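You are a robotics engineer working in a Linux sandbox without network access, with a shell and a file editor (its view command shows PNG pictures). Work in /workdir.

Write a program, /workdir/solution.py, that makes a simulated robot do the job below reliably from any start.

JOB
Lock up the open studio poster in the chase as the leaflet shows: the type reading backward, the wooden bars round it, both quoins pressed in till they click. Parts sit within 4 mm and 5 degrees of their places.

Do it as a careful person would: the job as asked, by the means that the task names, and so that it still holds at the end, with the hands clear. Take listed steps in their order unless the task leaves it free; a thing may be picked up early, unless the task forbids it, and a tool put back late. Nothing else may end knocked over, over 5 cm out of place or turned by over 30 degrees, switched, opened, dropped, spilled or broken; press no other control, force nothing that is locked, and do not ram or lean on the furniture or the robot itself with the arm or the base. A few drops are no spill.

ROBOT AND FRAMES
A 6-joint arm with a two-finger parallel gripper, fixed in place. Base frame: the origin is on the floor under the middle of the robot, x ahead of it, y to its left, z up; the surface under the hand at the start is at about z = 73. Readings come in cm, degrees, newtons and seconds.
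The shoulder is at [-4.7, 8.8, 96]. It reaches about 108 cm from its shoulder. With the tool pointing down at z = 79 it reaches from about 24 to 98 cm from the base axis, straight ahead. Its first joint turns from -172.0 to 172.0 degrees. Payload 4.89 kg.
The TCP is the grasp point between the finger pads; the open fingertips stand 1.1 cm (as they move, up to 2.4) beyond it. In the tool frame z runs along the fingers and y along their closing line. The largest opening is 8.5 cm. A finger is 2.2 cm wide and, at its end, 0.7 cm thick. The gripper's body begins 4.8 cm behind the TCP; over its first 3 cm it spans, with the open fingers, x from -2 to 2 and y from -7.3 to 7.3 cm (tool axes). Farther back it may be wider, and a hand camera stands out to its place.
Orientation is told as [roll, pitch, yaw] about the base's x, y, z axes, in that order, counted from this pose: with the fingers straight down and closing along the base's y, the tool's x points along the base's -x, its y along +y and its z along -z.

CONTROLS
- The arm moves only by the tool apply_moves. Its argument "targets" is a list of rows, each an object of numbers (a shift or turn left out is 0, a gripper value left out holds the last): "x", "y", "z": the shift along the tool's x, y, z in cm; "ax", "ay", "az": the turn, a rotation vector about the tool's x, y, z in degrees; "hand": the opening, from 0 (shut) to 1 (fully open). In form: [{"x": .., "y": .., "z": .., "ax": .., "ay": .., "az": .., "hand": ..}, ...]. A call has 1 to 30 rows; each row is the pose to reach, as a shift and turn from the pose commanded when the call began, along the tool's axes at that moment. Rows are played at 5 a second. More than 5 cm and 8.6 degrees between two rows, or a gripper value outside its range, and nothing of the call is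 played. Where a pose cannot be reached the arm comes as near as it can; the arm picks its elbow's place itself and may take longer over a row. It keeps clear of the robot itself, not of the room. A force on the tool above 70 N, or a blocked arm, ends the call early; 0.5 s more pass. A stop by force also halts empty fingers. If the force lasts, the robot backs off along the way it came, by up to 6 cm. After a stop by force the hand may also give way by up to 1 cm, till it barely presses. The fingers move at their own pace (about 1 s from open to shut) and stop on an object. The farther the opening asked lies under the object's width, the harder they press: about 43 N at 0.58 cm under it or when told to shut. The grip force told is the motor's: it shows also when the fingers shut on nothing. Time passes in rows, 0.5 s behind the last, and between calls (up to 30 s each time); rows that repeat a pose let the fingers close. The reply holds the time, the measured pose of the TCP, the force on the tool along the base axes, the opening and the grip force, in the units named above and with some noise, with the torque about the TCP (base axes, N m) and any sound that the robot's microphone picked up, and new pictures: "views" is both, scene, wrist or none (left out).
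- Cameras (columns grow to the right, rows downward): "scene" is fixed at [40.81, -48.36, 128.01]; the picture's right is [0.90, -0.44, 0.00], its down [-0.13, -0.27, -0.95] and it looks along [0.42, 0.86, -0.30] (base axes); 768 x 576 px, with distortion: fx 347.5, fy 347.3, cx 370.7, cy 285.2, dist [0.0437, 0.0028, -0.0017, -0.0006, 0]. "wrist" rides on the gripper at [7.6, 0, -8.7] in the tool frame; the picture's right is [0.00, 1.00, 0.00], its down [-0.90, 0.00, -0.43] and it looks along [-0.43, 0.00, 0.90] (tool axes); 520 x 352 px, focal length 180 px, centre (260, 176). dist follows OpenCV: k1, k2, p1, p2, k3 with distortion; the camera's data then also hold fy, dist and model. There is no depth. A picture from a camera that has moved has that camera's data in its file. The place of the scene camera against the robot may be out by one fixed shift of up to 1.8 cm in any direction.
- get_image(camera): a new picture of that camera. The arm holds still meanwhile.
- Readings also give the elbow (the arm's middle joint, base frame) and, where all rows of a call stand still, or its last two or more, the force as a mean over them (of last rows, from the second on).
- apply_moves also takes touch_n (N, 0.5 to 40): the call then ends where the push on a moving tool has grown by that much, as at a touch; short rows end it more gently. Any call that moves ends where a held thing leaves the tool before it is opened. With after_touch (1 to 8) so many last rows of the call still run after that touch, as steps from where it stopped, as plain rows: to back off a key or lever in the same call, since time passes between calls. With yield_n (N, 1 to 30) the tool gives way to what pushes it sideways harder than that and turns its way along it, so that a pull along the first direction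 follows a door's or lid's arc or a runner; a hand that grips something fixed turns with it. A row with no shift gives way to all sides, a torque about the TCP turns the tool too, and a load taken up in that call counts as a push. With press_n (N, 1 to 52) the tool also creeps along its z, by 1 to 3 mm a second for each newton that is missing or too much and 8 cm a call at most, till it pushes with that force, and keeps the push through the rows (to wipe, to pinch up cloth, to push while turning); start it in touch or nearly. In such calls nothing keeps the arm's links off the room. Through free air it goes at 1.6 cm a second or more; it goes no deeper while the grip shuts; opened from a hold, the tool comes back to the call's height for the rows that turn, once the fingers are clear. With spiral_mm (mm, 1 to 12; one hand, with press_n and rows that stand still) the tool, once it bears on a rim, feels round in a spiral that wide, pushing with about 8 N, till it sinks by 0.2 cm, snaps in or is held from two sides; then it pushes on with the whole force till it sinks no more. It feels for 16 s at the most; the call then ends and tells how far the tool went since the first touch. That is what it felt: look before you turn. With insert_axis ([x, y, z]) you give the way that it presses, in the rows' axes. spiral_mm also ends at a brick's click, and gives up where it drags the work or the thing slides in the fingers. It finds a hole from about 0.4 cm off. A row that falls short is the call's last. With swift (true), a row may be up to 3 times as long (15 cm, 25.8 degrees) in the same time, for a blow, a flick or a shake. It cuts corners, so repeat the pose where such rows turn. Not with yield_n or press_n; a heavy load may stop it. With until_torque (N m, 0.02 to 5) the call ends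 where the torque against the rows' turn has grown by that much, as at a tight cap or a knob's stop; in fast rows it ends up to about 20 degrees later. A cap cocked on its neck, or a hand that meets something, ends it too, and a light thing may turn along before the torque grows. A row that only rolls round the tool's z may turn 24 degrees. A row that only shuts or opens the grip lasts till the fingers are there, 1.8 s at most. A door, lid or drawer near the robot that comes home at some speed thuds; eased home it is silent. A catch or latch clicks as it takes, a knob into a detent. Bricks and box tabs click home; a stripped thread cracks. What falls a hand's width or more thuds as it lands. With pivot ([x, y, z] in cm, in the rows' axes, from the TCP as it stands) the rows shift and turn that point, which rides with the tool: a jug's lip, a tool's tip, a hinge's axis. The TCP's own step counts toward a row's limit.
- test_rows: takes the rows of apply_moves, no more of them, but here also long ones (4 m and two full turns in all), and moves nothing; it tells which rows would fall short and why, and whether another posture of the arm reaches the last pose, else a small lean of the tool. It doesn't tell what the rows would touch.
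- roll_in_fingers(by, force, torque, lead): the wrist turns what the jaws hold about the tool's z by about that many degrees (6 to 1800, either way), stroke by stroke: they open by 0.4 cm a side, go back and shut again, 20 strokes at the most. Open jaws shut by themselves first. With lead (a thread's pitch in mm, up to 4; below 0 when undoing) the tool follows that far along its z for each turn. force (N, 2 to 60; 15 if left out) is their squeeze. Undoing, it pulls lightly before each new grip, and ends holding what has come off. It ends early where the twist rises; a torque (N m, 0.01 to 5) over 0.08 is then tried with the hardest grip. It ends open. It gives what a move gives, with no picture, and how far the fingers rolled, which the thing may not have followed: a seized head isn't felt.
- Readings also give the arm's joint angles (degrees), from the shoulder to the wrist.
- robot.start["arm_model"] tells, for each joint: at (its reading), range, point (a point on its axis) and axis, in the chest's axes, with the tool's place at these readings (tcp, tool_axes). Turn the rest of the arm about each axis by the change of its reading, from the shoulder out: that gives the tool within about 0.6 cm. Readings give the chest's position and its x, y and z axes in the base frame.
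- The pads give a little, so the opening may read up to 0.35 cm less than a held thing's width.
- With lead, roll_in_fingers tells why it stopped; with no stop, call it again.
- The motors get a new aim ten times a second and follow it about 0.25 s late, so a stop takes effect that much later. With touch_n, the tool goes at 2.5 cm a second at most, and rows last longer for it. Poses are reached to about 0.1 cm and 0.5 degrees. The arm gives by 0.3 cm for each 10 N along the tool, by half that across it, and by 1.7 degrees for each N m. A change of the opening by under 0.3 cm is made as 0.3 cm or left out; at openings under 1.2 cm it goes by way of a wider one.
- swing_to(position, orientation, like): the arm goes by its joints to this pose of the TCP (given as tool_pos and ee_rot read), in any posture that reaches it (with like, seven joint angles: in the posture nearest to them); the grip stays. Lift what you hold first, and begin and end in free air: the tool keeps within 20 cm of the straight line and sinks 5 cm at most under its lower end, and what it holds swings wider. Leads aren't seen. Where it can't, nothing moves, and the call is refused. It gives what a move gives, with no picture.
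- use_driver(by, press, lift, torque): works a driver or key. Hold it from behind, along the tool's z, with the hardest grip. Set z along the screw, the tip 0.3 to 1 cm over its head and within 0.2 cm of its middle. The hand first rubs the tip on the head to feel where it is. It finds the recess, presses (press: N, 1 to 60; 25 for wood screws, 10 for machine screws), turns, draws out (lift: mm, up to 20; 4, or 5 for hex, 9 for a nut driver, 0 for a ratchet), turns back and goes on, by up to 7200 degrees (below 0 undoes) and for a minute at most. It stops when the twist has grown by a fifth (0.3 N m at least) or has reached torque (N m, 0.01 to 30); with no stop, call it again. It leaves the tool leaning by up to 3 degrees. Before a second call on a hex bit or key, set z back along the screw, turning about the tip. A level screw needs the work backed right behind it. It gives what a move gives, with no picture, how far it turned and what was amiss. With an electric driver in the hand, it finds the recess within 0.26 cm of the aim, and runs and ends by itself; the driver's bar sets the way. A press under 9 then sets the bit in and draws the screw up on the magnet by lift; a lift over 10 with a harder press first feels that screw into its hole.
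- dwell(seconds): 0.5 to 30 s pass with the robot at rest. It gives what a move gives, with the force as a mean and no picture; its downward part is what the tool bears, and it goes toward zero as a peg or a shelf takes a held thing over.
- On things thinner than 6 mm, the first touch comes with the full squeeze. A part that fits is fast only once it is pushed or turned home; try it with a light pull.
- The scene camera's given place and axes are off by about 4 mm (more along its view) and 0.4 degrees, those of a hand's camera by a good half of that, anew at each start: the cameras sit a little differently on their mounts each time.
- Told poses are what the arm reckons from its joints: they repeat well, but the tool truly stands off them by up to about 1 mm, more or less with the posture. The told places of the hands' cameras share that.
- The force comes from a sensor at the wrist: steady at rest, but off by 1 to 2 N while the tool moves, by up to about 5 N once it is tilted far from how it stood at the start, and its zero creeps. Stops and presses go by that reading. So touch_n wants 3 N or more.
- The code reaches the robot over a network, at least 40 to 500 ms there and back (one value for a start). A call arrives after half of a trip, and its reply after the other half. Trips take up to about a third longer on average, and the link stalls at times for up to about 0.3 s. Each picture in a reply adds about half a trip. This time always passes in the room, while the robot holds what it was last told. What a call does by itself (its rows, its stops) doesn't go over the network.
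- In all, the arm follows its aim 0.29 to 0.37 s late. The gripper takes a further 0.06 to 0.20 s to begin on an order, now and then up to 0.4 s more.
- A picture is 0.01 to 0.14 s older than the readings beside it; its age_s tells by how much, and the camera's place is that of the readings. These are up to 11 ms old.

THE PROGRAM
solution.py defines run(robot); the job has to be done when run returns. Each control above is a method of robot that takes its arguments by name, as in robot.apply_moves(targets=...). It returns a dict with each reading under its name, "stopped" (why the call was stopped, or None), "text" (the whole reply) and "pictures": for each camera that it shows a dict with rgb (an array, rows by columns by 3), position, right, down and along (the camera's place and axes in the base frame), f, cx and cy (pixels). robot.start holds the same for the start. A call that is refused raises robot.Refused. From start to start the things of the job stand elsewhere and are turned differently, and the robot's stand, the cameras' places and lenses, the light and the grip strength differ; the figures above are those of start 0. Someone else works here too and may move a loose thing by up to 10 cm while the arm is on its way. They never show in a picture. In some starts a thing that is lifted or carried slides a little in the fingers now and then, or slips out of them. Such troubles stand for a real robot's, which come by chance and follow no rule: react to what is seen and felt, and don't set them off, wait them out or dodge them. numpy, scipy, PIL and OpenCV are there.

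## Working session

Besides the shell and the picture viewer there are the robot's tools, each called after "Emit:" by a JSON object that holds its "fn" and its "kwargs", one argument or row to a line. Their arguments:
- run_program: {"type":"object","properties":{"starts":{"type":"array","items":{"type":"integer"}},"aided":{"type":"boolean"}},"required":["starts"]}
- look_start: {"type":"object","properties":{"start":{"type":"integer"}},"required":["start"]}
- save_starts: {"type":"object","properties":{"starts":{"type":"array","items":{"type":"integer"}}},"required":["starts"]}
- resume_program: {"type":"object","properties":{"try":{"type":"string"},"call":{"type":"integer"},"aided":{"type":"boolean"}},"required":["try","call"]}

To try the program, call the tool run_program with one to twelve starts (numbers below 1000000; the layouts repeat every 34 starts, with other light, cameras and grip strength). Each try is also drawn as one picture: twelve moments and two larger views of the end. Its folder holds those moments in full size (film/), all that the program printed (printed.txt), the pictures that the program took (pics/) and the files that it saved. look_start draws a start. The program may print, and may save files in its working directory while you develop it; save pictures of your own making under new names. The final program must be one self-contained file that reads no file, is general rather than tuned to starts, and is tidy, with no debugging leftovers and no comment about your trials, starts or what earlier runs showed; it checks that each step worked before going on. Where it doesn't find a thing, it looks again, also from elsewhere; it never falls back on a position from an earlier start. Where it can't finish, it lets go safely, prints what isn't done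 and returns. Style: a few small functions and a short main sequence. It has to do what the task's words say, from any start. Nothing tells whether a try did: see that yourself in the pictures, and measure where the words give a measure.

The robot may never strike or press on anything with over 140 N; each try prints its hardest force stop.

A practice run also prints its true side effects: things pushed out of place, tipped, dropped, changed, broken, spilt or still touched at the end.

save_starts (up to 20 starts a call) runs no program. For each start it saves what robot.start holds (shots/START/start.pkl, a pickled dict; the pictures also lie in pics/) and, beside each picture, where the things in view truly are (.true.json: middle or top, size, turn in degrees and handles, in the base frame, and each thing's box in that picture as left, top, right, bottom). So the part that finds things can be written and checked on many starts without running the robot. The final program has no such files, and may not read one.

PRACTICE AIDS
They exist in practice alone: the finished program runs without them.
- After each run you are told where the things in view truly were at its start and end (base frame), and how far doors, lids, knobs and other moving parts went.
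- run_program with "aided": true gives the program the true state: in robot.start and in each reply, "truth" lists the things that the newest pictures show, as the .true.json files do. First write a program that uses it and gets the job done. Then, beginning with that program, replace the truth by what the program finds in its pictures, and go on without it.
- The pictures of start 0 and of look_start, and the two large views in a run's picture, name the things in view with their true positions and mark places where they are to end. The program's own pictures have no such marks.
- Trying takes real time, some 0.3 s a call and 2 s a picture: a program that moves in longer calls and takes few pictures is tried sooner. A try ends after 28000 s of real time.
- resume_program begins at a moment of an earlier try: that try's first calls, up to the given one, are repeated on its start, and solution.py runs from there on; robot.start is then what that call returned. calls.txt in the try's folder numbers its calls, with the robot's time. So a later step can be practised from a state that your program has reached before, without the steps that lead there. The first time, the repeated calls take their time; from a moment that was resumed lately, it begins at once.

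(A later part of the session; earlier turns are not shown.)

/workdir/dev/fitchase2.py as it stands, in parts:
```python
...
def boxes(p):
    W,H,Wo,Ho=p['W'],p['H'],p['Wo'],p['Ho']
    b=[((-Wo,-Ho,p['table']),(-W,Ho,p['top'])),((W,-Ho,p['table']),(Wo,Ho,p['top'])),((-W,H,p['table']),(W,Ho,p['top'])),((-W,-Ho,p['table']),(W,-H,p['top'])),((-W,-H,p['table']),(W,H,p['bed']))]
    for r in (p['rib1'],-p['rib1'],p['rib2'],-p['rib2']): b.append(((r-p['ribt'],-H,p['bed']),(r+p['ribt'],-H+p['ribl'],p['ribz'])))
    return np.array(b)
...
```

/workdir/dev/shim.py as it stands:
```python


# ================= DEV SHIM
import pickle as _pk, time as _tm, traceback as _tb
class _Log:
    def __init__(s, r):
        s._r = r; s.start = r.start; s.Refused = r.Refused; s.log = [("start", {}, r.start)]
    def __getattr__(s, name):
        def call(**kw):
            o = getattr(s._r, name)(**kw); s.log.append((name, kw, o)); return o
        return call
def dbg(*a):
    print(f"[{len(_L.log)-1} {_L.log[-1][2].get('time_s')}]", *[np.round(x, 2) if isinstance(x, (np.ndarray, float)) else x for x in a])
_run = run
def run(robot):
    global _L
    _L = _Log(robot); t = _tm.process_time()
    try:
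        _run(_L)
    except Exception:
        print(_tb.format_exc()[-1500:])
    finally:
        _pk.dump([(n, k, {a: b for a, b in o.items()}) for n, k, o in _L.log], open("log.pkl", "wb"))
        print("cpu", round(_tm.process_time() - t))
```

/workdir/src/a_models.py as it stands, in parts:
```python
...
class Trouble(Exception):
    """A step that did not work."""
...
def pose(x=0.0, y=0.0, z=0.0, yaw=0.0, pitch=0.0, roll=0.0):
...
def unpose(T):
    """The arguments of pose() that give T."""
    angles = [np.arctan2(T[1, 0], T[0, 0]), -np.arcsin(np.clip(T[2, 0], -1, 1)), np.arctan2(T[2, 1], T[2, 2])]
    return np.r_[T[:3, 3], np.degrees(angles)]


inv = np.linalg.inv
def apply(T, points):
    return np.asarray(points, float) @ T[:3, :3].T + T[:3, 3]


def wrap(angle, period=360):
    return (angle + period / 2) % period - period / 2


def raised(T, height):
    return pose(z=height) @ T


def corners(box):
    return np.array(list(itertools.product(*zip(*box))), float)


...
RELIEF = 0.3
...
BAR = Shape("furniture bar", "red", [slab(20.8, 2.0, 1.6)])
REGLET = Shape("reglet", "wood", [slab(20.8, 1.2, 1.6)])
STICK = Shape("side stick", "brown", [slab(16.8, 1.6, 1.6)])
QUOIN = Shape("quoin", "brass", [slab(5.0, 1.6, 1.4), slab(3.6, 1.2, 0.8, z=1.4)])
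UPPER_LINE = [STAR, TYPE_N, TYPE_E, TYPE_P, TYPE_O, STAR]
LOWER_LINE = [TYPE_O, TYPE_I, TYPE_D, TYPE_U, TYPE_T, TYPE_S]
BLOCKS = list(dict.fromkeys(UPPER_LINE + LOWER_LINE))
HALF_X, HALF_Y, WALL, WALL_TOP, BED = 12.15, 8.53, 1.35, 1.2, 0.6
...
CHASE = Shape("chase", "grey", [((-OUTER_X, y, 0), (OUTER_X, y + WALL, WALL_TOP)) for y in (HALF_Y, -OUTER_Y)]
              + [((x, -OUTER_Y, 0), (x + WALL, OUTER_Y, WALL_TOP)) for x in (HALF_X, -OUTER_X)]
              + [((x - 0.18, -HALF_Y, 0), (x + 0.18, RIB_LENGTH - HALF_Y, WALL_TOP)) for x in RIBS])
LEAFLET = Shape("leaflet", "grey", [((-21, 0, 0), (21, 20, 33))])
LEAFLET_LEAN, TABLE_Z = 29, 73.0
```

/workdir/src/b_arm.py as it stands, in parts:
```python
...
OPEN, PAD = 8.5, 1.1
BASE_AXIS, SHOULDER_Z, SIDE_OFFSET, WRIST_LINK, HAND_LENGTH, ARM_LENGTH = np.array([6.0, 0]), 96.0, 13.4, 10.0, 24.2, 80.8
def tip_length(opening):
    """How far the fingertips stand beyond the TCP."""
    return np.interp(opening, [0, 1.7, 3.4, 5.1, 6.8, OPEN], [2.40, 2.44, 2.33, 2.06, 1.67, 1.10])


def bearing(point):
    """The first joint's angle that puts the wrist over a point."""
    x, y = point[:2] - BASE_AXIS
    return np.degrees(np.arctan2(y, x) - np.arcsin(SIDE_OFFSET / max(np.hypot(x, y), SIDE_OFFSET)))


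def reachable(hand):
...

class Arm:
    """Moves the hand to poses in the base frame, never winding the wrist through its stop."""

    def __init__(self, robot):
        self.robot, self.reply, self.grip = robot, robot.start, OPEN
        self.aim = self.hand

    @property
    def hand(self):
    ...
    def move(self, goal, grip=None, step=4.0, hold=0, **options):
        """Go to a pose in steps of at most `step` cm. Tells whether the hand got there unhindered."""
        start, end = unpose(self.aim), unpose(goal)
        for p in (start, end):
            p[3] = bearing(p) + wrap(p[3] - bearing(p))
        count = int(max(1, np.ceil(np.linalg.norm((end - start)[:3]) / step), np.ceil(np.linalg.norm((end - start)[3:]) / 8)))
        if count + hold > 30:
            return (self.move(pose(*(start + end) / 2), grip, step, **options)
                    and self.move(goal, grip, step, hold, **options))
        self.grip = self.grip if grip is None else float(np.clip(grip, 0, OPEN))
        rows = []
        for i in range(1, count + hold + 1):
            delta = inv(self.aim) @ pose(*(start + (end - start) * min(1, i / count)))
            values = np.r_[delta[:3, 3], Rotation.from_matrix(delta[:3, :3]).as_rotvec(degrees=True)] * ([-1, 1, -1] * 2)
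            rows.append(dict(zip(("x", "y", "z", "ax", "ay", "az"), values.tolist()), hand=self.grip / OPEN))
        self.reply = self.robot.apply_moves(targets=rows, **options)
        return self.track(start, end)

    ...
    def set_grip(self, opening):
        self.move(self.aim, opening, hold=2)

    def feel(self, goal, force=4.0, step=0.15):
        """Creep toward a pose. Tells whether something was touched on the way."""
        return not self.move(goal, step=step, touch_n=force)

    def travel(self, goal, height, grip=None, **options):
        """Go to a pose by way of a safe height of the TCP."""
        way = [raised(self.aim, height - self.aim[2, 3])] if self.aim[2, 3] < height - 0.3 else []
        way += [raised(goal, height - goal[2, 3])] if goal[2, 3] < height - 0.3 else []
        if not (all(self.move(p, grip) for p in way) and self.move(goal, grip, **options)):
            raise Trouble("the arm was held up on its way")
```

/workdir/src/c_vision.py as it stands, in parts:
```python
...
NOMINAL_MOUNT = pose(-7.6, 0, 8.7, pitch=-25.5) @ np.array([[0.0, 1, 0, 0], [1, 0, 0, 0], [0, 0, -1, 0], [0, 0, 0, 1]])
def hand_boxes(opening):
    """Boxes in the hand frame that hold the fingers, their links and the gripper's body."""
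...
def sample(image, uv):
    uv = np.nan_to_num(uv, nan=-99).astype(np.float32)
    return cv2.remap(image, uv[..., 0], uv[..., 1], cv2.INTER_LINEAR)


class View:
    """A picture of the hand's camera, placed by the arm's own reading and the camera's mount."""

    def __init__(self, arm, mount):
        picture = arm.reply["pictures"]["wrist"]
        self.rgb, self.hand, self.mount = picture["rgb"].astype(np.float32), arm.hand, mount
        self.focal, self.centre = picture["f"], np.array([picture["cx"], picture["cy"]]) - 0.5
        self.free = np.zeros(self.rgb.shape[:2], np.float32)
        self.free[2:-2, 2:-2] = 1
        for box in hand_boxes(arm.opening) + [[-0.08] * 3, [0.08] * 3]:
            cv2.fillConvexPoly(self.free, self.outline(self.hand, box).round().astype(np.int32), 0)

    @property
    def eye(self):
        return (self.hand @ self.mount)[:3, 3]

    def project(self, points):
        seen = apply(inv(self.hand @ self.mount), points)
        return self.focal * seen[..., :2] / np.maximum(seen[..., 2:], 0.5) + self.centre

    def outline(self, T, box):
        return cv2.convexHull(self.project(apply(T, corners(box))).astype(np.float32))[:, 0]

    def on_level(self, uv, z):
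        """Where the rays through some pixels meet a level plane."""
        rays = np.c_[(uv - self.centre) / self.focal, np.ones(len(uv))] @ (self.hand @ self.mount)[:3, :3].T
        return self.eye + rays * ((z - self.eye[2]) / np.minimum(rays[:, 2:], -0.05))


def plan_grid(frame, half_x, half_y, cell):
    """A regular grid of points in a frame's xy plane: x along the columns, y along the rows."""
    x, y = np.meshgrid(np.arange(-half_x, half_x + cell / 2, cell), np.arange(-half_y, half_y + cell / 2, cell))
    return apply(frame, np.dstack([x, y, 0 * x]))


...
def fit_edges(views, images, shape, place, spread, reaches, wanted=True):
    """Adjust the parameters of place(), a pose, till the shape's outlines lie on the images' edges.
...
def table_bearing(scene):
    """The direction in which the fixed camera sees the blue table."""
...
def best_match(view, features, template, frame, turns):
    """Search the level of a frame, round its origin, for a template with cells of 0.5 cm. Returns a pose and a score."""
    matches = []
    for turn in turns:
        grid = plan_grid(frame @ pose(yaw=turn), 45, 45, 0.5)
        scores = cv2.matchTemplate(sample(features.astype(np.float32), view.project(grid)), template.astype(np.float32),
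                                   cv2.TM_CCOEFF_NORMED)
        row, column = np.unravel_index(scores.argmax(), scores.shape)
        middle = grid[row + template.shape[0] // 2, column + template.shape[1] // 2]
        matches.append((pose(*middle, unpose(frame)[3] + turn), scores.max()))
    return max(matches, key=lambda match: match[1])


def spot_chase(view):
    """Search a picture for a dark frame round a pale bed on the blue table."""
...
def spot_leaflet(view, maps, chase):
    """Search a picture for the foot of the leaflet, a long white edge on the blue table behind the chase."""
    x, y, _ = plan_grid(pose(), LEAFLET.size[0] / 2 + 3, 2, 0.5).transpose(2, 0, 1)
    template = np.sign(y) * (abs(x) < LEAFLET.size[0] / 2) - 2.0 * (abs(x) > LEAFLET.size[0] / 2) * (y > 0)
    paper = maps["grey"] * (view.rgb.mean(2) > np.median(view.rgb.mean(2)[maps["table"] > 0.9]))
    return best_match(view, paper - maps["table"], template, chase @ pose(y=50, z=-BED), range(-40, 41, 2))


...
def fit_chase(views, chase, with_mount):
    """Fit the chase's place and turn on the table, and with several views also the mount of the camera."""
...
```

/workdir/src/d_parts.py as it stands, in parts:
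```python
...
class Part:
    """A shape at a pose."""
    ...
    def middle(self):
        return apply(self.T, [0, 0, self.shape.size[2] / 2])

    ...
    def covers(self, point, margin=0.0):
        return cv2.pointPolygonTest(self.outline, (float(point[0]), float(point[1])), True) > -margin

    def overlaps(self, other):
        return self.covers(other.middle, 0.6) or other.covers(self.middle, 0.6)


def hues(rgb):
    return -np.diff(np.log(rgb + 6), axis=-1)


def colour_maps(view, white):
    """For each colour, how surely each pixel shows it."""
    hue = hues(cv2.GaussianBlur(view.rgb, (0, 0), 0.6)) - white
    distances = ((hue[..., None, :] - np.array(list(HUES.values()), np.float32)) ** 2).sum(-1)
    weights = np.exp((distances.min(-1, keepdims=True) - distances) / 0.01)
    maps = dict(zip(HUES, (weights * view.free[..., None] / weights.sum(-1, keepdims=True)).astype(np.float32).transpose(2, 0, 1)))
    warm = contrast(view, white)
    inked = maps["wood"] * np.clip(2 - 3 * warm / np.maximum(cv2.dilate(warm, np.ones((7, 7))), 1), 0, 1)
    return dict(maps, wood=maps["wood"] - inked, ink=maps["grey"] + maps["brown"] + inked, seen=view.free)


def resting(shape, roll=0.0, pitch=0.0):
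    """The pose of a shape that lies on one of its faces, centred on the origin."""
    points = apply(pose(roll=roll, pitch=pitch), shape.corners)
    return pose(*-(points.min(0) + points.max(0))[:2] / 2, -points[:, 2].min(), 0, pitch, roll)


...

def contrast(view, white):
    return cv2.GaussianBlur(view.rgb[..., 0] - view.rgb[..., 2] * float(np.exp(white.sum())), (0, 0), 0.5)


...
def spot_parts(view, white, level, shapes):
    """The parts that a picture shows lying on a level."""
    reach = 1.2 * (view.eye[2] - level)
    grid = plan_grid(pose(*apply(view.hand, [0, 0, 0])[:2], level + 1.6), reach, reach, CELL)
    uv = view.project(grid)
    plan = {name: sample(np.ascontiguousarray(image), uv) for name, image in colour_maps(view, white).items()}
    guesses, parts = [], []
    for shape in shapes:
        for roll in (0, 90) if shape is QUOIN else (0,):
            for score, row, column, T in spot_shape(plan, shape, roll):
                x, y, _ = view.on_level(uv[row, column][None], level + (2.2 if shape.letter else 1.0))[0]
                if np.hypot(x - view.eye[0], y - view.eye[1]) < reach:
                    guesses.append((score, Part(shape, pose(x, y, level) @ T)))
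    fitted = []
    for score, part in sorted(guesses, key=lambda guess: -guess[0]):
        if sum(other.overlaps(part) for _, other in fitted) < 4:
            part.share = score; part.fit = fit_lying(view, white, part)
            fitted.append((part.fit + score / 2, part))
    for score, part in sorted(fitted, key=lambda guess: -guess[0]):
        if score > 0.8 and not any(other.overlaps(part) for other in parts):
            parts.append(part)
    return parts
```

View /tmp/m.png

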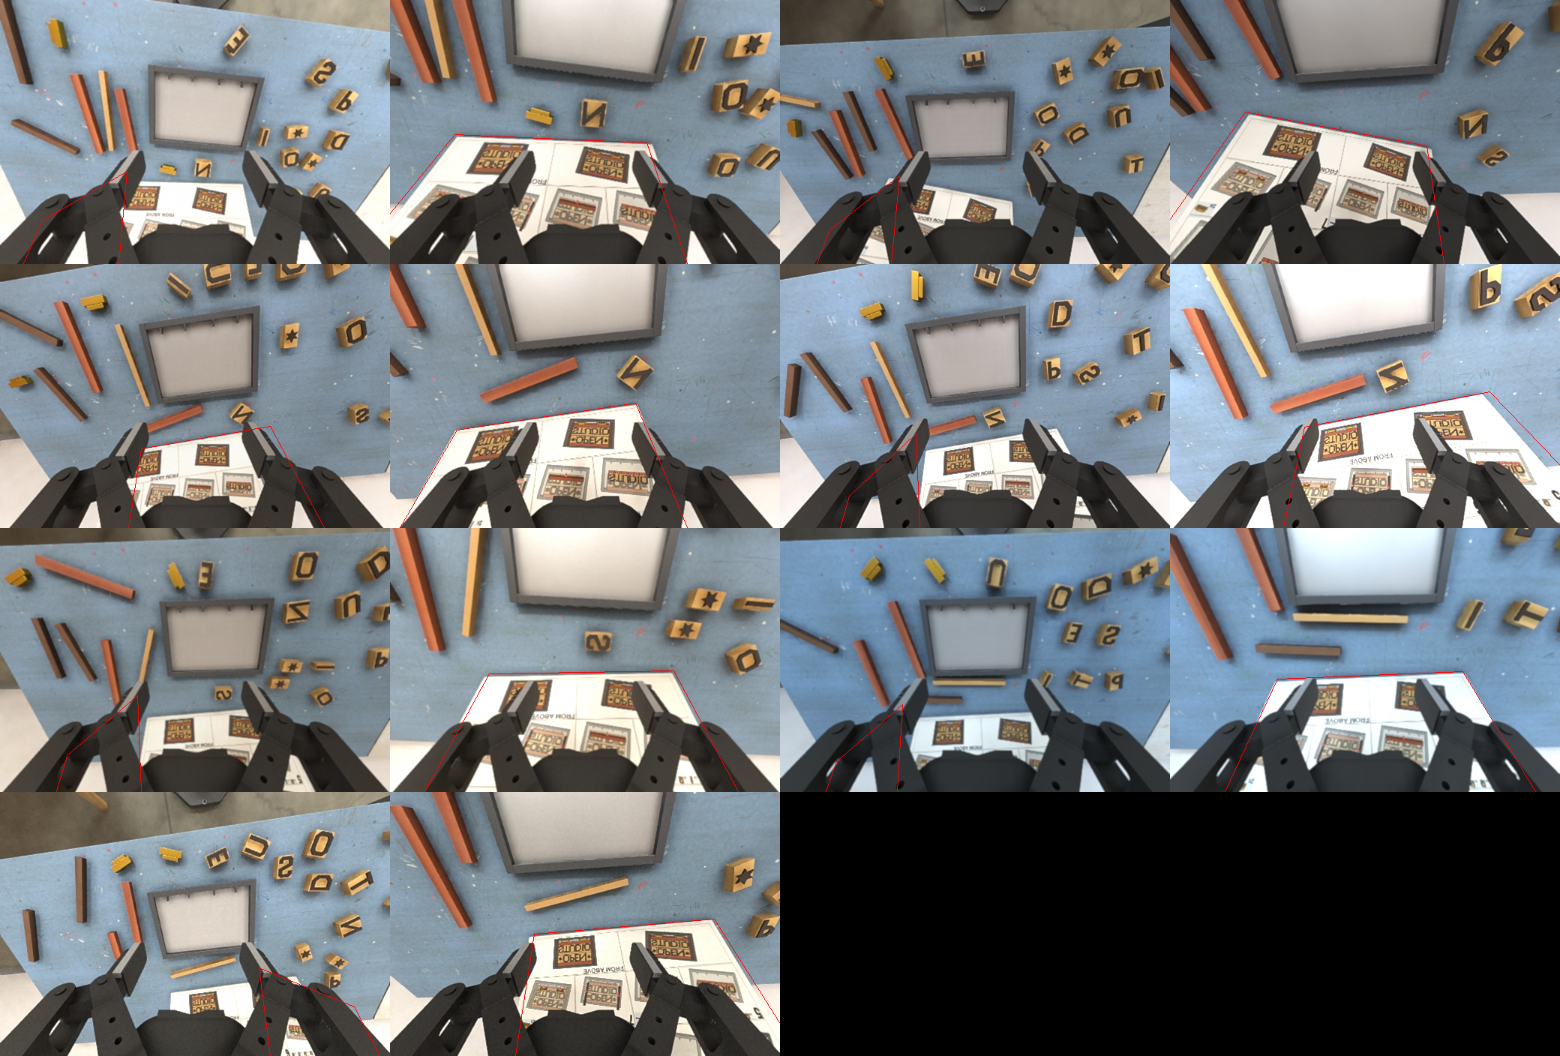

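```bash
cd /workdir; python - <<'E'
s=open('src/c_vision.py').read()
s=s.replace('''        scores = cv2.matchTemplate(sample(features.astype(np.float32), view.project(grid)), template.astype(np.float32),
                                   cv2.TM_CCOEFF_NORMED)
''','''        plan = sample(features.astype(np.float32), view.project(grid))
        plan[::2, ::2] += 0.05  # a blank area must not match
        scores = cv2.matchTemplate(plan, template.astype(np.float32), cv2.TM_CCOEFF_NORMED)
''')
open('src/c_vision.py','w').write(s)

s=open('src/b_arm.py').read()
a=s.index("    def travel(")
s=s[:a].rstrip()+"\n"
s=s.replace('''        start, end = unpose(self.aim), unpose(goal)
        for p in (start, end):
            p[3] = bearing(p) + wrap(p[3] - bearing(p))
''','''        start, end = unwound(self.aim), unwound(goal)
''')
s=s.replace('''class Arm:''','''def unwound(hand):
    """The arguments of pose() for a hand, with the yaw that the last joint reaches without passing its stop."""
    values = unpose(hand)
    facing = bearing(apply(hand, [0, 0, HAND_LENGTH]))
    values[3] = facing + wrap(values[3] - facing)
    return values


class Arm:''')
open('src/b_arm.py','w').write(s)

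s=open('src/d_parts.py').read()
s=s.replace("part.share = score; part.fit = fit_lying(view, white, part)\n            fitted.append((part.fit + score / 2, part))","fitted.append((fit_lying(view, part) + score / 2, part))")
s=s.replace('''def colour_maps(view, white):
    """For each colour, how surely each pixel shows it."""''','''def colour_maps(view, white):
    """For each colour, how surely each pixel shows it; "warm" is the plain excess of red over blue."""''')
s=s.replace("    warm = contrast(view, white)\n","    warm = cv2.GaussianBlur(view.rgb[..., 0] - view.rgb[..., 2] * float(np.exp(white.sum())), (0, 0), 0.5)\n")
s=s.replace("seen=view.free)","seen=view.free, warm=warm)")
a=s.index("def contrast("); b=s.index("    reach = 1.2")
s=s[:a]+'''def fit_part(view, part, place, spread, reaches=(5, 3, 2)):
    """Sharpen a part's pose by its edges. Returns the share of its outline that was found."""
    image = view.maps["warm"] if part.shape.colour == "wood" else 100 * np.ascontiguousarray(view.maps[part.shape.colour])
    part.T, share = fit_edges([view], [image], part.shape, place, np.array(spread), reaches)
    return share


def fit_lying(view, part):
    spot = pose(*part.T[:2, 3])
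    rest = inv(spot) @ part.T
    return fit_part(view, part, lambda v: spot @ pose(v[0], v[1], 0, v[2]) @ rest, [1, 1, 6])


def spot_parts(view, level, shapes):
    """The parts that a picture shows lying on a level."""
'''+s[b:]
s=s.replace("colour_maps(view, white).items()","view.maps.items()")
s=s.replace('''    @property
    def outline(self):''','''    @property
    def upright(self):
        return self.T[2, 2] > 0.9

    @property
    def outline(self):''')
open('src/d_parts.py','w').write(s)
E
cat > src/e_bench.py <<'E'


# ---------------------------------------------------------------- the bench

def lattice(box, spacing):
    axes = [np.linspace(low, high, int(np.ceil((high - low) / spacing)) + 1) for low, high in zip(*box)]
    return np.array(list(itertools.product(*axes)))


@functools.cache
def hand_points(opening):
    bulk = [((-10.5, -2.8, 7), (0, 2.8, 13)), ((-4, -5, 7.8), (4, 5, 18)), ((-6, -6, 18), (6, 6, 30))]
    return np.vstack([lattice(box, 1.1) for box in hand_boxes(opening)] + [lattice(box, 2.2) for box in bulk])


def gap(points, parts):
    """The least distance between some points and some parts, counted up to 3 cm."""
    least = 3.0
    for part in parts:
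        local = apply(inv(part.T), points[points[:, 2] < apply(part.T, part.shape.corners)[:, 2].max() + 3])
        for low, high in part.shape.boxes + [[0, 0, 0], [0, 0, RELIEF * bool(part.shape.letter)]]:
            least = np.linalg.norm(np.maximum(np.maximum(low - local, local - high), 0), axis=1).min(initial=least)
    return least


class Bench:
    """The arm and what is known of the table: the loose parts, the fixed things and the part in the hand."""

    def __init__(self, robot):
        self.arm, self.mount, self.white = Arm(robot), NOMINAL_MOUNT, None
        self.chase, self.table = None, TABLE_Z
        self.loose, self.fixed, self.leaflet, self.held = [], [], [], None
        self.bare = np.zeros(plan_grid(pose(), 60, 40, 0.5).shape[:2], np.uint8)

    def body(self, hand, opening=OPEN):
        """Points all over the hand and what it holds."""
        points = hand_points(round(opening, 1))
        if self.held:
            points = np.vstack([points, apply(self.held.T, self.held.shape.corners)])
        return apply(hand, points)

    def room(self, hand, opening, but=None):
        """How far the hand at a pose stays from everything; none at all if it cannot be there."""
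        points = apply(hand, hand_points(round(opening, 1)))
        if not reachable(hand) or points[:, 2].min() < self.table + 0.1 or gap(points, self.leaflet) < 1.2:
            return 0.0
        return gap(points, [part for part in self.loose + self.fixed if part is not but])

    def lifted(self, hand):
        return raised(hand, max(0.0, self.table + 3.8 - self.body(hand, self.arm.grip)[:, 2].min()))

    def go(self, goal, grip=None, **options):
        """Travel to a pose, over the parts and in front of the leaflet."""
        first, last = self.lifted(self.arm.aim), self.lifted(goal)

        def drawn_back(hand):
            return self.chase @ pose(y=-max(0.0, (inv(self.chase) @ hand)[1, 3] + 4)) @ inv(self.chase) @ hand

        def passes(way):
            return all(gap(self.body(pose(*values)), self.leaflet) > 1 for a, b in zip(way, way[1:])
                       for values in np.linspace(unwound(a), unwound(b), 16)[1:-1])
        way = [first, last]
        if self.leaflet and not passes(way):
            way = [first, drawn_back(first), drawn_back(last), last]
        stops = [hand for hand in way if min(abs(hand - other).max() for other in (self.arm.aim, goal)) > 0.05]
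        if not (all(self.arm.move(hand, grip if i else None) for i, hand in enumerate(stops)) and self.arm.move(goal, grip, **options)):
            raise Trouble("the arm was held up on its way")

    def picture(self, hand, grip=OPEN):
        self.go(hand, grip, hold=2, views="wrist")
        view = View(self.arm, self.mount)
        if self.white is not None:
            view.maps = colour_maps(view, self.white)
        return view

    def viewpoint(self, point, distance, yaw, pitches=(5, -5, -15, -25, -35)):
        """A pose from which the camera looks down at a point, leaning as far as it must."""
        for pitch in pitches:
            hand = pose(*point, yaw, pitch) @ pose(pitch=-8) @ pose(z=distance) @ pose(7.6, 0, -8.7, pitch=8)
            if self.room(hand, OPEN) > 1:
                return hand

    def look(self, hand):
        """Take a picture and bring the knowledge of the loose parts up to date."""
        view = self.picture(hand)
        seen = spot_parts(view, self.table, SHAPES)
        seen = [part for part in seen if np.all(abs(apply(inv(self.chase), part.middle)[:2]) < TABLE_HALF)
                and not any(thing.covers(part.middle) for thing in self.fixed + self.leaflet)]

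        def gone(part):
            uv = view.project(apply(part.T, part.shape.corners.mean(0) + np.array([[-0.3], [0], [0.3]]) * part.shape.size * [1, 0, 0]))
            return sample(np.ascontiguousarray(view.maps["table"]), uv[None]).max() > 0.8
        self.loose = [part for part in self.loose if not (gone(part) or any(part.overlaps(new) for new in seen))] + seen
        uv = view.project(plan_grid(self.chase @ pose(z=-BED), 60, 40, 0.5))
        in_sight = (sample(view.free, uv) > 0.99) & (uv[..., 1] < 250)
        self.bare[in_sight] = sample(cv2.medianBlur(np.ascontiguousarray(view.maps["table"]), 5), uv)[in_sight] > 0.5
        return view, seen

    def survey(self, turn=0):
        """Look over the whole table."""
        for x, y in ((0, -14), (-34, -14), (-34, 4), (-38, 24), (0, 12), (36, 18), (36, 0), (36, -14)):
            for back in (0, 6, 12):
                hand = self.viewpoint(apply(self.chase, [x, y - back, 0]), 27, unpose(self.chase)[3] + 90 - x / 3 + turn)
                if hand is not None:
                    self.look(hand)
                    break
        dbg("survey", len(self.loose), sorted(p.shape.name[-1] if p.shape.letter else p.shape.name[:3] for p in self.loose))


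def find_chase(bench):
    """Find the chase, feel the height of its bed and calibrate the camera on it."""
    arm, heading = bench.arm, table_bearing(bench.arm.reply["pictures"]["scene"])
    for turn, distance in ((0, 60), (-20, 60), (20, 60), (0, 50), (-45, 55), (45, 55)):
        view = bench.picture(bench.viewpoint(apply(pose(*BASE_AXIS, TABLE_Z, heading + turn), [distance, 0, 0]), 36, heading + turn))
        chase, score = spot_chase(view)
        chase, share = fit_chase([view], chase, False)
        if score > 0.5 and share > 0.35:
            break
    else:
        raise Trouble("the chase was not found")
    bench.go(chase @ pose(z=4, yaw=90), 0)
    if not arm.feel(chase @ pose(z=1, yaw=90)):
        raise Trouble("the bed of the chase was not felt")
    chase[2, 3] = arm.hand[2, 3] - tip_length(0)
    views = [bench.picture(bench.viewpoint(apply(chase, [x, y, 0]), distance, unpose(chase)[3] + turn, [pitch]))
             for turn, pitch, x, y, distance in ((-35, 0, -3, 0, 20), (25, 15, 0, 0, 17), (60, 5, 13, -6, 19), (70, 5, -13, 0, 19),
                                                 (110, 5, 13, 0, 19), (120, 5, -13, -6, 19), (160, -10, 0, 0, 20), (215, 15, 3, 0, 17))]
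    bench.chase, share = fit_chase(views, chase, True)
    dbg("chase", unpose(bench.chase), share, unpose(inv(NOMINAL_MOUNT) @ views[0].mount))
    if share < 0.4:
        raise Trouble("the chase could not be measured")
    bench.table, bench.mount, bench.fixed = bench.chase[2, 3] - BED, views[0].mount, [Part(CHASE, bench.chase)]
    bench.white = np.median(hues(sample(views[1].rgb, views[1].project(plan_grid(chase, 6, 4, 1)))), axis=(0, 1))


def find_leaflet(bench):
    for x in (0, -8, 8):
        view = bench.picture(bench.viewpoint(apply(bench.chase, [x, 12, 0]), 30, unpose(bench.chase)[3] + 90, [-8]))
        foot, score = spot_leaflet(view, view.maps, bench.chase)
        dbg("leaflet", unpose(inv(bench.chase) @ foot), float(score))
        if score > 0.6:
            bench.leaflet = [Part(LEAFLET, foot @ pose(roll=-LEAFLET_LEAN))]
            return
    raise Trouble("the leaflet was not found")
E
cat > src/f_handle.py <<'E'


# ---------------------------------------------------------------- taking and putting down

class Grasp:
    """A way to take a part: the hand's pose, the width held, the opening to come with, and what it is good for."""

    def __init__(self, hand, width, purpose, cost):
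        self.hand, self.width, self.purpose, self.cost = hand, width, purpose, cost
        self.opening = width + 1.2

    def backed(self, distance):
        return self.hand @ pose(z=distance)


def fingers_at(T, width):
    """The hand's pose that has the middle of its fingertips at T."""
    return T @ pose(z=tip_length(width))


def fitting_grasps(part):
    """The grips in which an upright part can go straight into the chase."""
    shape = part.shape
    if shape is QUOIN:
        width, tips = 3.6, [pose(z=1.68, yaw=90)]
    elif shape is STICK:
        width, tips = 1.6, [pose(x=-6.3, z=1.0)]
    else:
        width, tips = shape.size[1], [pose(z=1.2 if shape.letter else 0.6 if shape is REGLET else 1.0)]
    return [Grasp(fingers_at(part.T @ pose(yaw=turn) @ tip, width), width, "fit", 0) for tip in tips for turn in (0, 180)]


def righting_grasps(part):
    """The grip in which tilting the hand stands up a part that lies on its side."""
    up, points = part.T[:3, 2], apply(part.T, part.shape.corners)
    frame = pose(*part.T[:2, 3], points[:, 2].min(), np.degrees(np.arctan2(-up[1], -up[0])))
    width = np.ptp(apply(inv(frame), points)[:, 1])
    return [Grasp(fingers_at(frame @ pose(-1.17, 0, 0.62, pitch=-25), width), width, "right", 0)] if width < 7 else []


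def fetching_grasps(part):
    """Grips, also leaning ones, that do to carry a part to a handier spot."""
    points, grasps = apply(part.T, part.shape.corners), []
    level = next(axis for axis in part.T[:3, :3].T if abs(axis[2]) < 0.5)
    for turn in (0, 90, 180, 270):
        frame = pose(*points.mean(0)[:2], points[:, 2].min(), np.degrees(np.arctan2(level[1], level[0])) + turn)
        local = apply(inv(frame), points)
        frame, (length, width, _) = frame @ pose(*(local.min(0) + local.max(0))[:2] / 2), np.ptp(local, axis=0)
        for slide, pitch, roll in itertools.product((0, -4, 4) if length > 10 else (0,), range(-30, 51, 10), (0, -12, 12)):
            tip = pose(slide - 0.4 * np.sin(np.radians(pitch)), 0, 0.4 + PAD * np.sin(np.radians(abs(pitch))) + width * abs(roll) / 90, 0, pitch, roll)
            if width < 7:
                grasps.append(Grasp(fingers_at(frame @ tip, width), width, "fetch", 10 + abs(pitch) / 10 + abs(slide) + abs(roll) / 2))
    return grasps


def plan_grasp(bench, part, fetch=True):
    """The best grip for which there is reach and room, or None."""
    grasps = (fitting_grasps(part) if part.upright else righting_grasps(part)) + (fetching_grasps(part) if fetch else [])
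    for grasp in grasps:
        grasp.cost += abs(wrap(unpose(grasp.hand)[3] - bearing(part.middle))) / 200
    for grasp in sorted(grasps, key=lambda grasp: grasp.cost):
        if reachable(grasp.hand) and reachable(bench.lifted(grasp.hand)) and bench.room(grasp.backed(7), OPEN, part) > 0.3:
            for grasp.opening, needed in ((grasp.width + 1.4, 0.3), (grasp.width + 0.6, 0.1)):
                if all(bench.room(grasp.backed(d), grasp.opening, part) > needed for d in (0, 1.5, 3)):
                    return grasp


def approach(bench, shape):
    """Hover over a part of this shape till a picture from there confirms it. Returns the part and its grasp."""
    surveys = iter((25, -25, 0))
    for _ in range(10):
        plans = [(part, plan_grasp(bench, part)) for part in bench.loose if part.shape is shape]
        plans = [plan for plan in plans if plan[1]]
        if not plans:
            turn = next(surveys, None)
            if turn is None:
                break
            bench.survey(turn)
            continue
        part, grasp = min(plans, key=lambda plan: plan[1].cost + np.linalg.norm(plan[1].hand[:3, 3] - bench.arm.aim[:3, 3]) / 10)
        _, seen = bench.look(grasp.backed(7))
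        bench.loose = [other for other in bench.loose if other is not part]
        for part in (part for part in seen if part.shape is shape):
            fresh = plan_grasp(bench, part)
            if fresh and abs(fresh.hand - grasp.hand)[:3, 3].max() < 1.5 and abs(fresh.hand - grasp.hand)[:3, :3].max() < 0.2:
                return part, fresh
        dbg("not confirmed", shape.name, [(p.shape.name, *unpose(inv(bench.chase) @ p.T)[[0, 1, 3, 5]].round(1).tolist()) for p in seen if np.linalg.norm(p.middle - grasp.hand[:3, 3]) < 15])
    raise Trouble(f"no {shape.name} was found within reach")


def grab(bench, part, grasp):
    """Close the fingers on a part and lift it."""
    arm = bench.arm
    dbg("grab", part.shape.name, grasp.purpose, unpose(inv(bench.chase) @ grasp.hand), truth_error(part))
    if not (arm.move(grasp.backed(2.6), grasp.opening, hold=3) and arm.move(grasp.hand, step=0.4, hold=1, touch_n=6)):
        arm.move(grasp.backed(3))
        raise Trouble(f"the fingers met something on their way to the {part.shape.name}")
    arm.set_grip(grasp.width - 0.7)
    bench.loose.remove(part)
    if not -0.45 < arm.opening - grasp.width < 0.2:
        dbg("opening", arm.opening)
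        arm.set_grip(grasp.opening)
        raise Trouble(f"the fingers missed the {part.shape.name}")
    x, _, z, yaw, pitch, roll = unpose(inv(grasp.hand) @ part.T)
    bench.held, bench.width = Part(part.shape, inv(grasp.hand) @ part.T), grasp.width
    if not arm.move(bench.lifted(grasp.hand), step=1.5):
        raise Trouble(f"the {part.shape.name} did not come up")


def check_hold(bench, hand):
    """Carry the held part to a pose and see there how it now sits in the fingers."""
    held, tips = bench.held, pose(z=0.4 - tip_length(bench.width))
    view, fits = bench.picture(hand, None), []
    for x, z, pitch in ((0, 0, 0), (-0.6, 0, 0), (0.6, 0, 0), (0, 0, -12), (0, 0, 12), (0, -0.5, 0)):
        part = Part(held.shape, None)
        share = fit_part(view, part, lambda v: view.hand @ tips @ pose(x + v[0], v[3], z + v[1], v[4], pitch + v[2]) @ inv(tips) @ held.T,
                         [0.5, 0.3, 4, 0.03, 0.2], (8, 4, 2, 2))
        fits.append((share, inv(view.hand) @ part.T))
        if share > 0.8:
            break
    share, T = max(fits, key=lambda fit: fit[0])
    dbg("hold", share, len(fits), unpose(T @ inv(held.T) @ tips) - unpose(tips), bench.arm.opening)
    if share < 0.4 or bench.arm.opening < bench.width - 0.5:
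        raise Trouble(f"the {held.shape.name} is no longer in the fingers")
    held.T = T


def release(bench):
    """Open the fingers a little and rise. Returns the part as it was let go."""
    arm, part = bench.arm, Part(bench.held.shape, bench.arm.aim @ bench.held.T)
    arm.set_grip(bench.width + 0.5)
    bench.held = None
    arm.move(arm.aim @ pose(z=2.5), step=1)
    return part


def free_spots(bench, shape):
    """Points on the table with bare table all round, the handiest first."""
    grid = plan_grid(bench.chase @ pose(z=-BED), 60, 40, 0.5)
    room = cv2.distanceTransform(bench.bare, cv2.DIST_L2, 3) / 2
    handy = (abs(np.linalg.norm(grid[..., :2] - BASE_AXIS, axis=2) - 63) < 17) & (room > 3)
    handy[1::2], handy[:, 1::2] = False, False
    cost = np.linalg.norm(grid[handy] - bench.arm.aim[:3, 3], axis=1) - 8 * np.minimum(room[handy], shape.size[0] / 2 + 4)
    return grid[handy][np.argsort(cost)][::3]


def on_bare_table(bench, part):
    cells = apply(inv(bench.chase), apply(part.T, lattice(part.shape.boxes[0] + [[-1, -1, 0], [1, 1, 0]], 1)))[:, :2]
    return sample(bench.bare, ((cells + [60, 40]) * 2)[None]).min() > 0


def set_aside(bench, righting):
    """Put the held part on the table, stood up if asked, where the grip that it needs next has room."""
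    arm, held = bench.arm, bench.held
    attitude = unpose(arm.aim @ held.T)[4:] * (not righting)
    lying = resting(held.shape, *90 * np.round(attitude[::-1] / 90))
    for spot, turn in itertools.product(free_spots(bench, held.shape)[:80], range(0, 360, 30)):
        part = Part(held.shape, pose(*spot, unpose(bench.chase)[3] + turn) @ lying)
        hand = part.T @ inv(held.T)
        hand = hand @ pose(z=-tip_length(bench.width)) @ pose(pitch=-max(0, unpose(hand)[4] - 60)) @ pose(z=tip_length(bench.width))
        hand = raised(hand, bench.table + 0.12 - bench.body(hand, bench.width)[:, 2].min())
        if (abs(wrap(unpose(hand)[3] - bearing(spot))) < 130 and on_bare_table(bench, part)
                and min(bench.room(hand, bench.width + 1), bench.room(bench.lifted(hand), OPEN)) > 0.6 and plan_grasp(bench, part, False)):
            break
    else:
        raise Trouble(f"there is no room to put the {held.shape.name} down")
    dbg("aside", unpose(inv(bench.chase) @ hand))
    bench.go(bench.lifted(hand))
    arm.move(raised(hand, 1), step=1.5)
    arm.feel(hand, step=0.25)
    release(bench)
    bench.loose.append(part)


def take(bench, shape):
    """Get a part into the hand, in the grip that puts it into the chase."""
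    for _ in range(5):
        part, grasp = approach(bench, shape)
        grab(bench, part, grasp)
        if grasp.purpose == "fit":
            return
        set_aside(bench, grasp.purpose == "right")
    raise Trouble(f"the {shape.name} could not be brought into a fitting grip")


def lay(bench, place):
    """Lower the held part to a place in the chase, as far as the fingers have room, and let go."""
    arm, shape = bench.arm, bench.held.shape
    places = [bench.chase @ place @ pose(yaw=turn) for turn in ((0, 180) if shape.symmetric else (0,))]
    target = min(places, key=lambda T: abs(wrap(unpose(T @ inv(bench.held.T))[3] - unpose(bench.chase)[3] - 80)))
    check_hold(bench, raised(target @ inv(bench.held.T), 3.4))
    hand = target @ inv(bench.held.T)
    drop = next((h for h in np.arange(0.03, 2, 0.03) if bench.room(raised(hand, h), bench.width + 0.5) > 0.08), 2)
    arm.move(raised(hand, 2.6), hold=1)
    blocked = arm.feel(raised(hand, drop), step=0.2)
    dbg("lay", float(drop), blocked, unpose(inv(target) @ arm.hand @ bench.held.T), arm.reply["force"])
    release(bench)
    part = Part(shape, target)
    bench.fixed.append(part)
    return part


def push(bench, x, y, heading, travel, height, opening):
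    """Push with the narrow sides of the fingers along a heading in the chase, so far and up to the point (x, y)."""
    end = fingers_at(bench.chase @ pose(x, y, height, heading) @ pose(x=-PAD), opening)
    start, arm = end @ pose(x=-travel), bench.arm
    bench.go(raised(start, 2.9 - height), opening, hold=2)
    if arm.feel(start, step=0.4):
        raise Trouble("the fingers found no room to push")
    met = arm.feel(end, force=9, step=0.2)
    dbg("push", x, y, heading, met, unpose(inv(end) @ arm.hand)[:3], arm.reply["force"])
    arm.move(arm.aim @ pose(x=-0.4), hold=1)
E
cat > src/g_main.py <<'E'


# ---------------------------------------------------------------- the job

LINE, SHIFT, PLAY = 20.8, 0.2, 0.12
TOP_BAR_Y, UPPER_Y, REGLET_Y, LOWER_Y, BOTTOM_BAR_Y = HALF_Y - np.array([1.0, 4.5, 7.6, 10.7, 14.2])


def put_in(bench, shape, x, y, yaw=0):
    for _ in range(3):
        try:
            take(bench, shape)
            part = lay(bench, pose(x, y, 0, yaw))
            view = bench.picture(raised(bench.arm.aim, 3), OPEN)
            target = part.T
            share = fit_lying(view, part)
            dbg("laid", share, unpose(inv(bench.chase) @ part.T)[[0, 1, 3]] - unpose(inv(bench.chase) @ target)[[0, 1, 3]], truth_error(part))
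            part.T = target
            return part
        except Trouble as trouble:
            dbg("TROUBLE", trouble, bench.arm.reply["stopped"])
            if bench.held:
                raise


def set_line(bench, shapes, y):
    x, parts = SHIFT - (LINE + PLAY * (len(shapes) - 1)) / 2, []
    for shape in shapes:
        parts.append(put_in(bench, shape, x + shape.size[0] / 2, y - PLAY))
        x += shape.size[0] + PLAY
    for side, heading in ((-1, 0), (1, 180)):
        push(bench, SHIFT + side * LINE / 2, y - PLAY, heading, 0.9, WALL_TOP + 0.12, 1.5)


def run(robot):
    bench = Bench(robot)
    find_chase(bench)
    find_leaflet(bench)
    bench.survey()
    put_in(bench, BAR, SHIFT, TOP_BAR_Y - PLAY)
    set_line(bench, UPPER_LINE, UPPER_Y - PLAY)
    reglet = put_in(bench, REGLET, SHIFT, REGLET_Y - 2)
    push(bench, 0, REGLET_Y - 0.6 + 0.05, 90, 2.8, 0.25, OPEN)
    reglet.T = bench.chase @ pose(SHIFT, REGLET_Y)
    set_line(bench, LOWER_LINE, LOWER_Y)
    bar = put_in(bench, BAR, SHIFT, BOTTOM_BAR_Y - 0.29)
    push(bench, 0, BOTTOM_BAR_Y - 1 + 0.05, 90, 0.9, WALL_TOP + 0.1, OPEN)
    bar.T = bench.chase @ pose(SHIFT, BOTTOM_BAR_Y)
    put_in(bench, STICK, -(HALF_X + LINE / 2 - SHIFT) / 2, 0, 90)
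    for y in (UPPER_Y, LOWER_Y):
        push(bench, 1.6 + LINE - HALF_X - 0.05, y, 180, 0.9, WALL_TOP + 0.1, 4.4)
    put_in(bench, STICK, HALF_X - 0.95, 0, 90)
    for x in (-6, 6):
        put_in(bench, QUOIN, x, (BOTTOM_BAR_Y - 1 - HALF_Y) / 2)
    bench.picture(bench.viewpoint(apply(bench.chase, [0, 0, 0]), 22, unpose(bench.chase)[3] + 90))
E
cat >> src/a_models.py <<'E'
SHAPES, TABLE_HALF = BLOCKS + [BAR, REGLET, STICK, QUOIN], (60, 48)
E
cat >> dev/shim.py <<'E'
def truth_error(part):
    tr = _L.log[-1][2].get("truth") or []
    if not tr: return ""
    t = min(tr, key=lambda t: np.hypot(*(np.array(t["centre"][:2]) - part.middle[:2])))
    d = np.array(t["centre"][:2]) - part.middle[:2]
    if np.hypot(*d) > 2: return ""
    return "T(%.2f %.2f %.1f tilt %s z %.1f)" % (*d, wrap(t["yaw"] - unpose(part.T)[3], 180 if part.shape.symmetric else 360), t["tilt"], t["foot_top_z"][0])
E
cat > build.sh <<'E'
#!/bin/bash
cd /workdir; cat src/[a-g]_*.py dev/shim.py > solution.py; python -m pyflakes solution.py 2>/dev/null | head; python -c "import ast;ast.parse(open('solution.py').read())"
E
chmod +x build.sh; ./build.sh; wc -l solution.py
```

```text
992 solution.py
```

Emit:
{"fn": "run_program", "kwargs": {
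  "starts": [0],
  "aided": true
}}

```text
start 0: the program ran to its end; ended at 300 s after 132 calls; force stops 0; side effects: none; picture: runs/009_start0/film.png
truly, at the start (base frame, cm): long furniture bar middle [64.2, 7.0, 73.8], turned 127.0 degrees; star type block middle [34.6, 39.1, 74.2], turned -41.0 degrees; letter o type block middle [36.3, 59.8, 74.2], turned -94.0 degrees; letter p type block middle [60.4, 52.7, 74.2], turned 162.0 degrees; letter e type block middle [46.6, 22.1, 74.2], turned -69.0 degrees; letter n type block middle [32.4, 84.6, 74.2], turned 41.0 degrees; star type block middle [38.7, 74.8, 74.2], turned -29.0 degrees; thin reglet middle [75.4, 23.3, 73.8], turned -143.0 degrees; letter s type block middle [49.1, 57.5, 74.2], turned 32.0 degrees; letter t type block middle [33.4, 51.3, 74.2], turned 110.0 degrees; letter u type block middle [20.5, 59.9, 74.2], turned -88.0 degrees; letter d type block middle [32.5, 69.9, 74.2], turned 32.0 degrees; letter i type block middle [51.1, 16.7, 74.2], turned 84.0 degrees; letter o type block middle [50.2, 66.9, 74.2], turned -154.0 degrees; long furniture bar middle [82.8, 20.8, 73.8], turned 47.0 degrees; side stick middle [87.8, 18.1, 73.8], turned 40.0 degrees
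truly, at the end (base frame, cm): long furniture bar middle [62.5, 40.0, 74.4], turned 135.0 degrees; star type block middle [53.6, 44.0, 74.8], turned -45.0 degrees; letter o type block middle [36.8, 59.8, 74.2], turned -107.0 degrees; letter p type block middle [61.0, 36.6, 74.8], turned -45.0 degrees; letter e type block middle [58.9, 38.7, 74.8], turned -45.0 degrees; letter n type block middle [56.3, 41.3, 74.8], turned -45.0 degrees; star type block middle [66.2, 31.4, 74.8], turned -45.0 degrees; thin reglet middle [57.7, 35.5, 74.4], turned 135.0 degrees; letter s type block middle [49.1, 57.5, 74.2], turned 32.0 degrees; letter t type block middle [33.4, 51.3, 74.2], turned 110.0 degrees; letter u type block middle [20.5, 59.9, 74.2], turned -88.0 degrees; letter d type block middle [32.5, 69.9, 74.2], turned 32.0 degrees; letter i type block middle [51.1, 16.7, 74.2], turned 84.0 degrees; letter o type block middle [63.6, 34.0, 74.8], turned 135.0 degrees; long furniture bar middle [82.8, 20.8, 73.8], turned 47.0 degrees; side stick middle [87.8, 18.1, 73.8], turned 40.0 degrees
157.7] grab letter P fit [-10.    14.99   2.68  27.31  -0.     0.  ] T(-0.10 -0.01 -0.2 tilt 0 z 73.0)
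[72 170.9] hold 0.79 6 [-0.04  0.    0.01 -0.12  0.88  0.  ] 5.02
[74 175.4] lay 0.42 False [-0.    0.01  0.45 -0.05 -0.08 -0.1 ] [-0.2, 0.6, 1.0]
[77 180.1] laid 0.72 [-0.07 -0.02 -0.34] T(0.02 -0.04 0.4 tilt 0 z 73.6)
[78 184.2] grab letter O fit [-27.3   17.8    2.68  70.99  -0.     0.  ] T(-0.06 -0.05 0.1 tilt 0 z 73.0)
[83 195.3] hold 0.74 6 [ 0.02  0.02 -0.08  0.09  0.3   0.  ] 5.02
[85 199.9] lay 0.3 False [ 0.   -0.01  0.36 -0.14  0.2  -0.1 ] [0.2, 0.0, 3.4]
[88 204.4] laid 0.51 [ 0.   -0.02 -0.16] T(-0.03 0.01 0.2 tilt 0 z 73.6)
[89 208.3] grab star fit [-40.99  15.18   2.68  15.96  -0.     0.  ] T(-0.05 0.01 0.1 tilt 0 z 73.0)
[94 220.9] hold 0.94 1 [ 0.07  0.01 -0.08  0.09  1.1  -0.  ] 5.02
[96 225.5] lay 0.33 False [-0.02 -0.09  0.38  0.26 -0.2   0.2 ] [0.0, 0.9, 0.7]
[99 229.9] laid 0.74 [ 0.05  0.06 -0.04] T(-0.05 0.03 0.1 tilt 0 z 73.6)
[102 235.9] push -10.2 3.79 0 False [-0.02  0.05 -0.01] [-0.3, 0.6, 0.1]
[108 248.5] push 10.6 3.79 180 False [-0.01  0.03 -0.06] [0.0, -0.3, 0.2]
[111 254.6] grab reglet fit [21.37  4.72  2.43 82.29 -0.    0.  ] T(0.02 0.05 -0.2 tilt 0 z 73.0)
[116 266.1] hold 1.0 1 [-0.01  0.   -0.13  0.02  0.33  0.  ] 1.19
[118 270.9] lay 0.03 False [-0.07 -0.07  0.    0.19  0.23  0.1 ] [0.1, 0.0, 0.0]
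[121 275.4] laid 1.0 [ 0.02 -0.06  0.14] T(-0.00 0.00 -0.1 tilt 0 z 73.6)
[125 286.1] push 0 0.38 90 False [-0.07 -0.    0.04] [-4.0, -3.0, 0.7]
[128 291.4] grab letter O fit [-32.13   2.85   2.68 130.66  -0.     0.  ] T(0.03 -0.01 0.4 tilt 0 z 73.0)
[132 299.7] TROUBLE the letter O did not come up stopped in row 3: the held thing left the tool; the commanded pose is now the measured one
Traceback (most recent call last):
  File "solution.py", line 980, in run
    _run(_L)
    ~~~~^^^^
  File "solution.py", line 951, in run
    set_line(bench, LOWER_LINE, LOWER_Y)
    ~~~~~~~~^^^^^^^^^^^^^^^^^^^^^^^^^^^^
  File "solution.py", line 935, in set_line
    parts.append(put_in(bench, shape, x + shape.size[0] / 2, y - PLAY))
                 ~~~~~~^^^^^^^^^^^^^^^^^^^^^^^^^^^^^^^^^^^^^^^^^^^^^^^
  File "solution.py", line 918, in put_in
    take(bench, shape)
    ~~~~^^^^^^^^^^^^^^
  File "solution.py", line 873, in take
    grab(bench, part, grasp)
    ~~~~^^^^^^^^^^^^^^^^^^^^
  File "solution.py", line 801, in grab
    raise Trouble(f"the {part.shape.name} did not come up")
<run_path>.Trouble: the letter O did not come up

cpu 8
```

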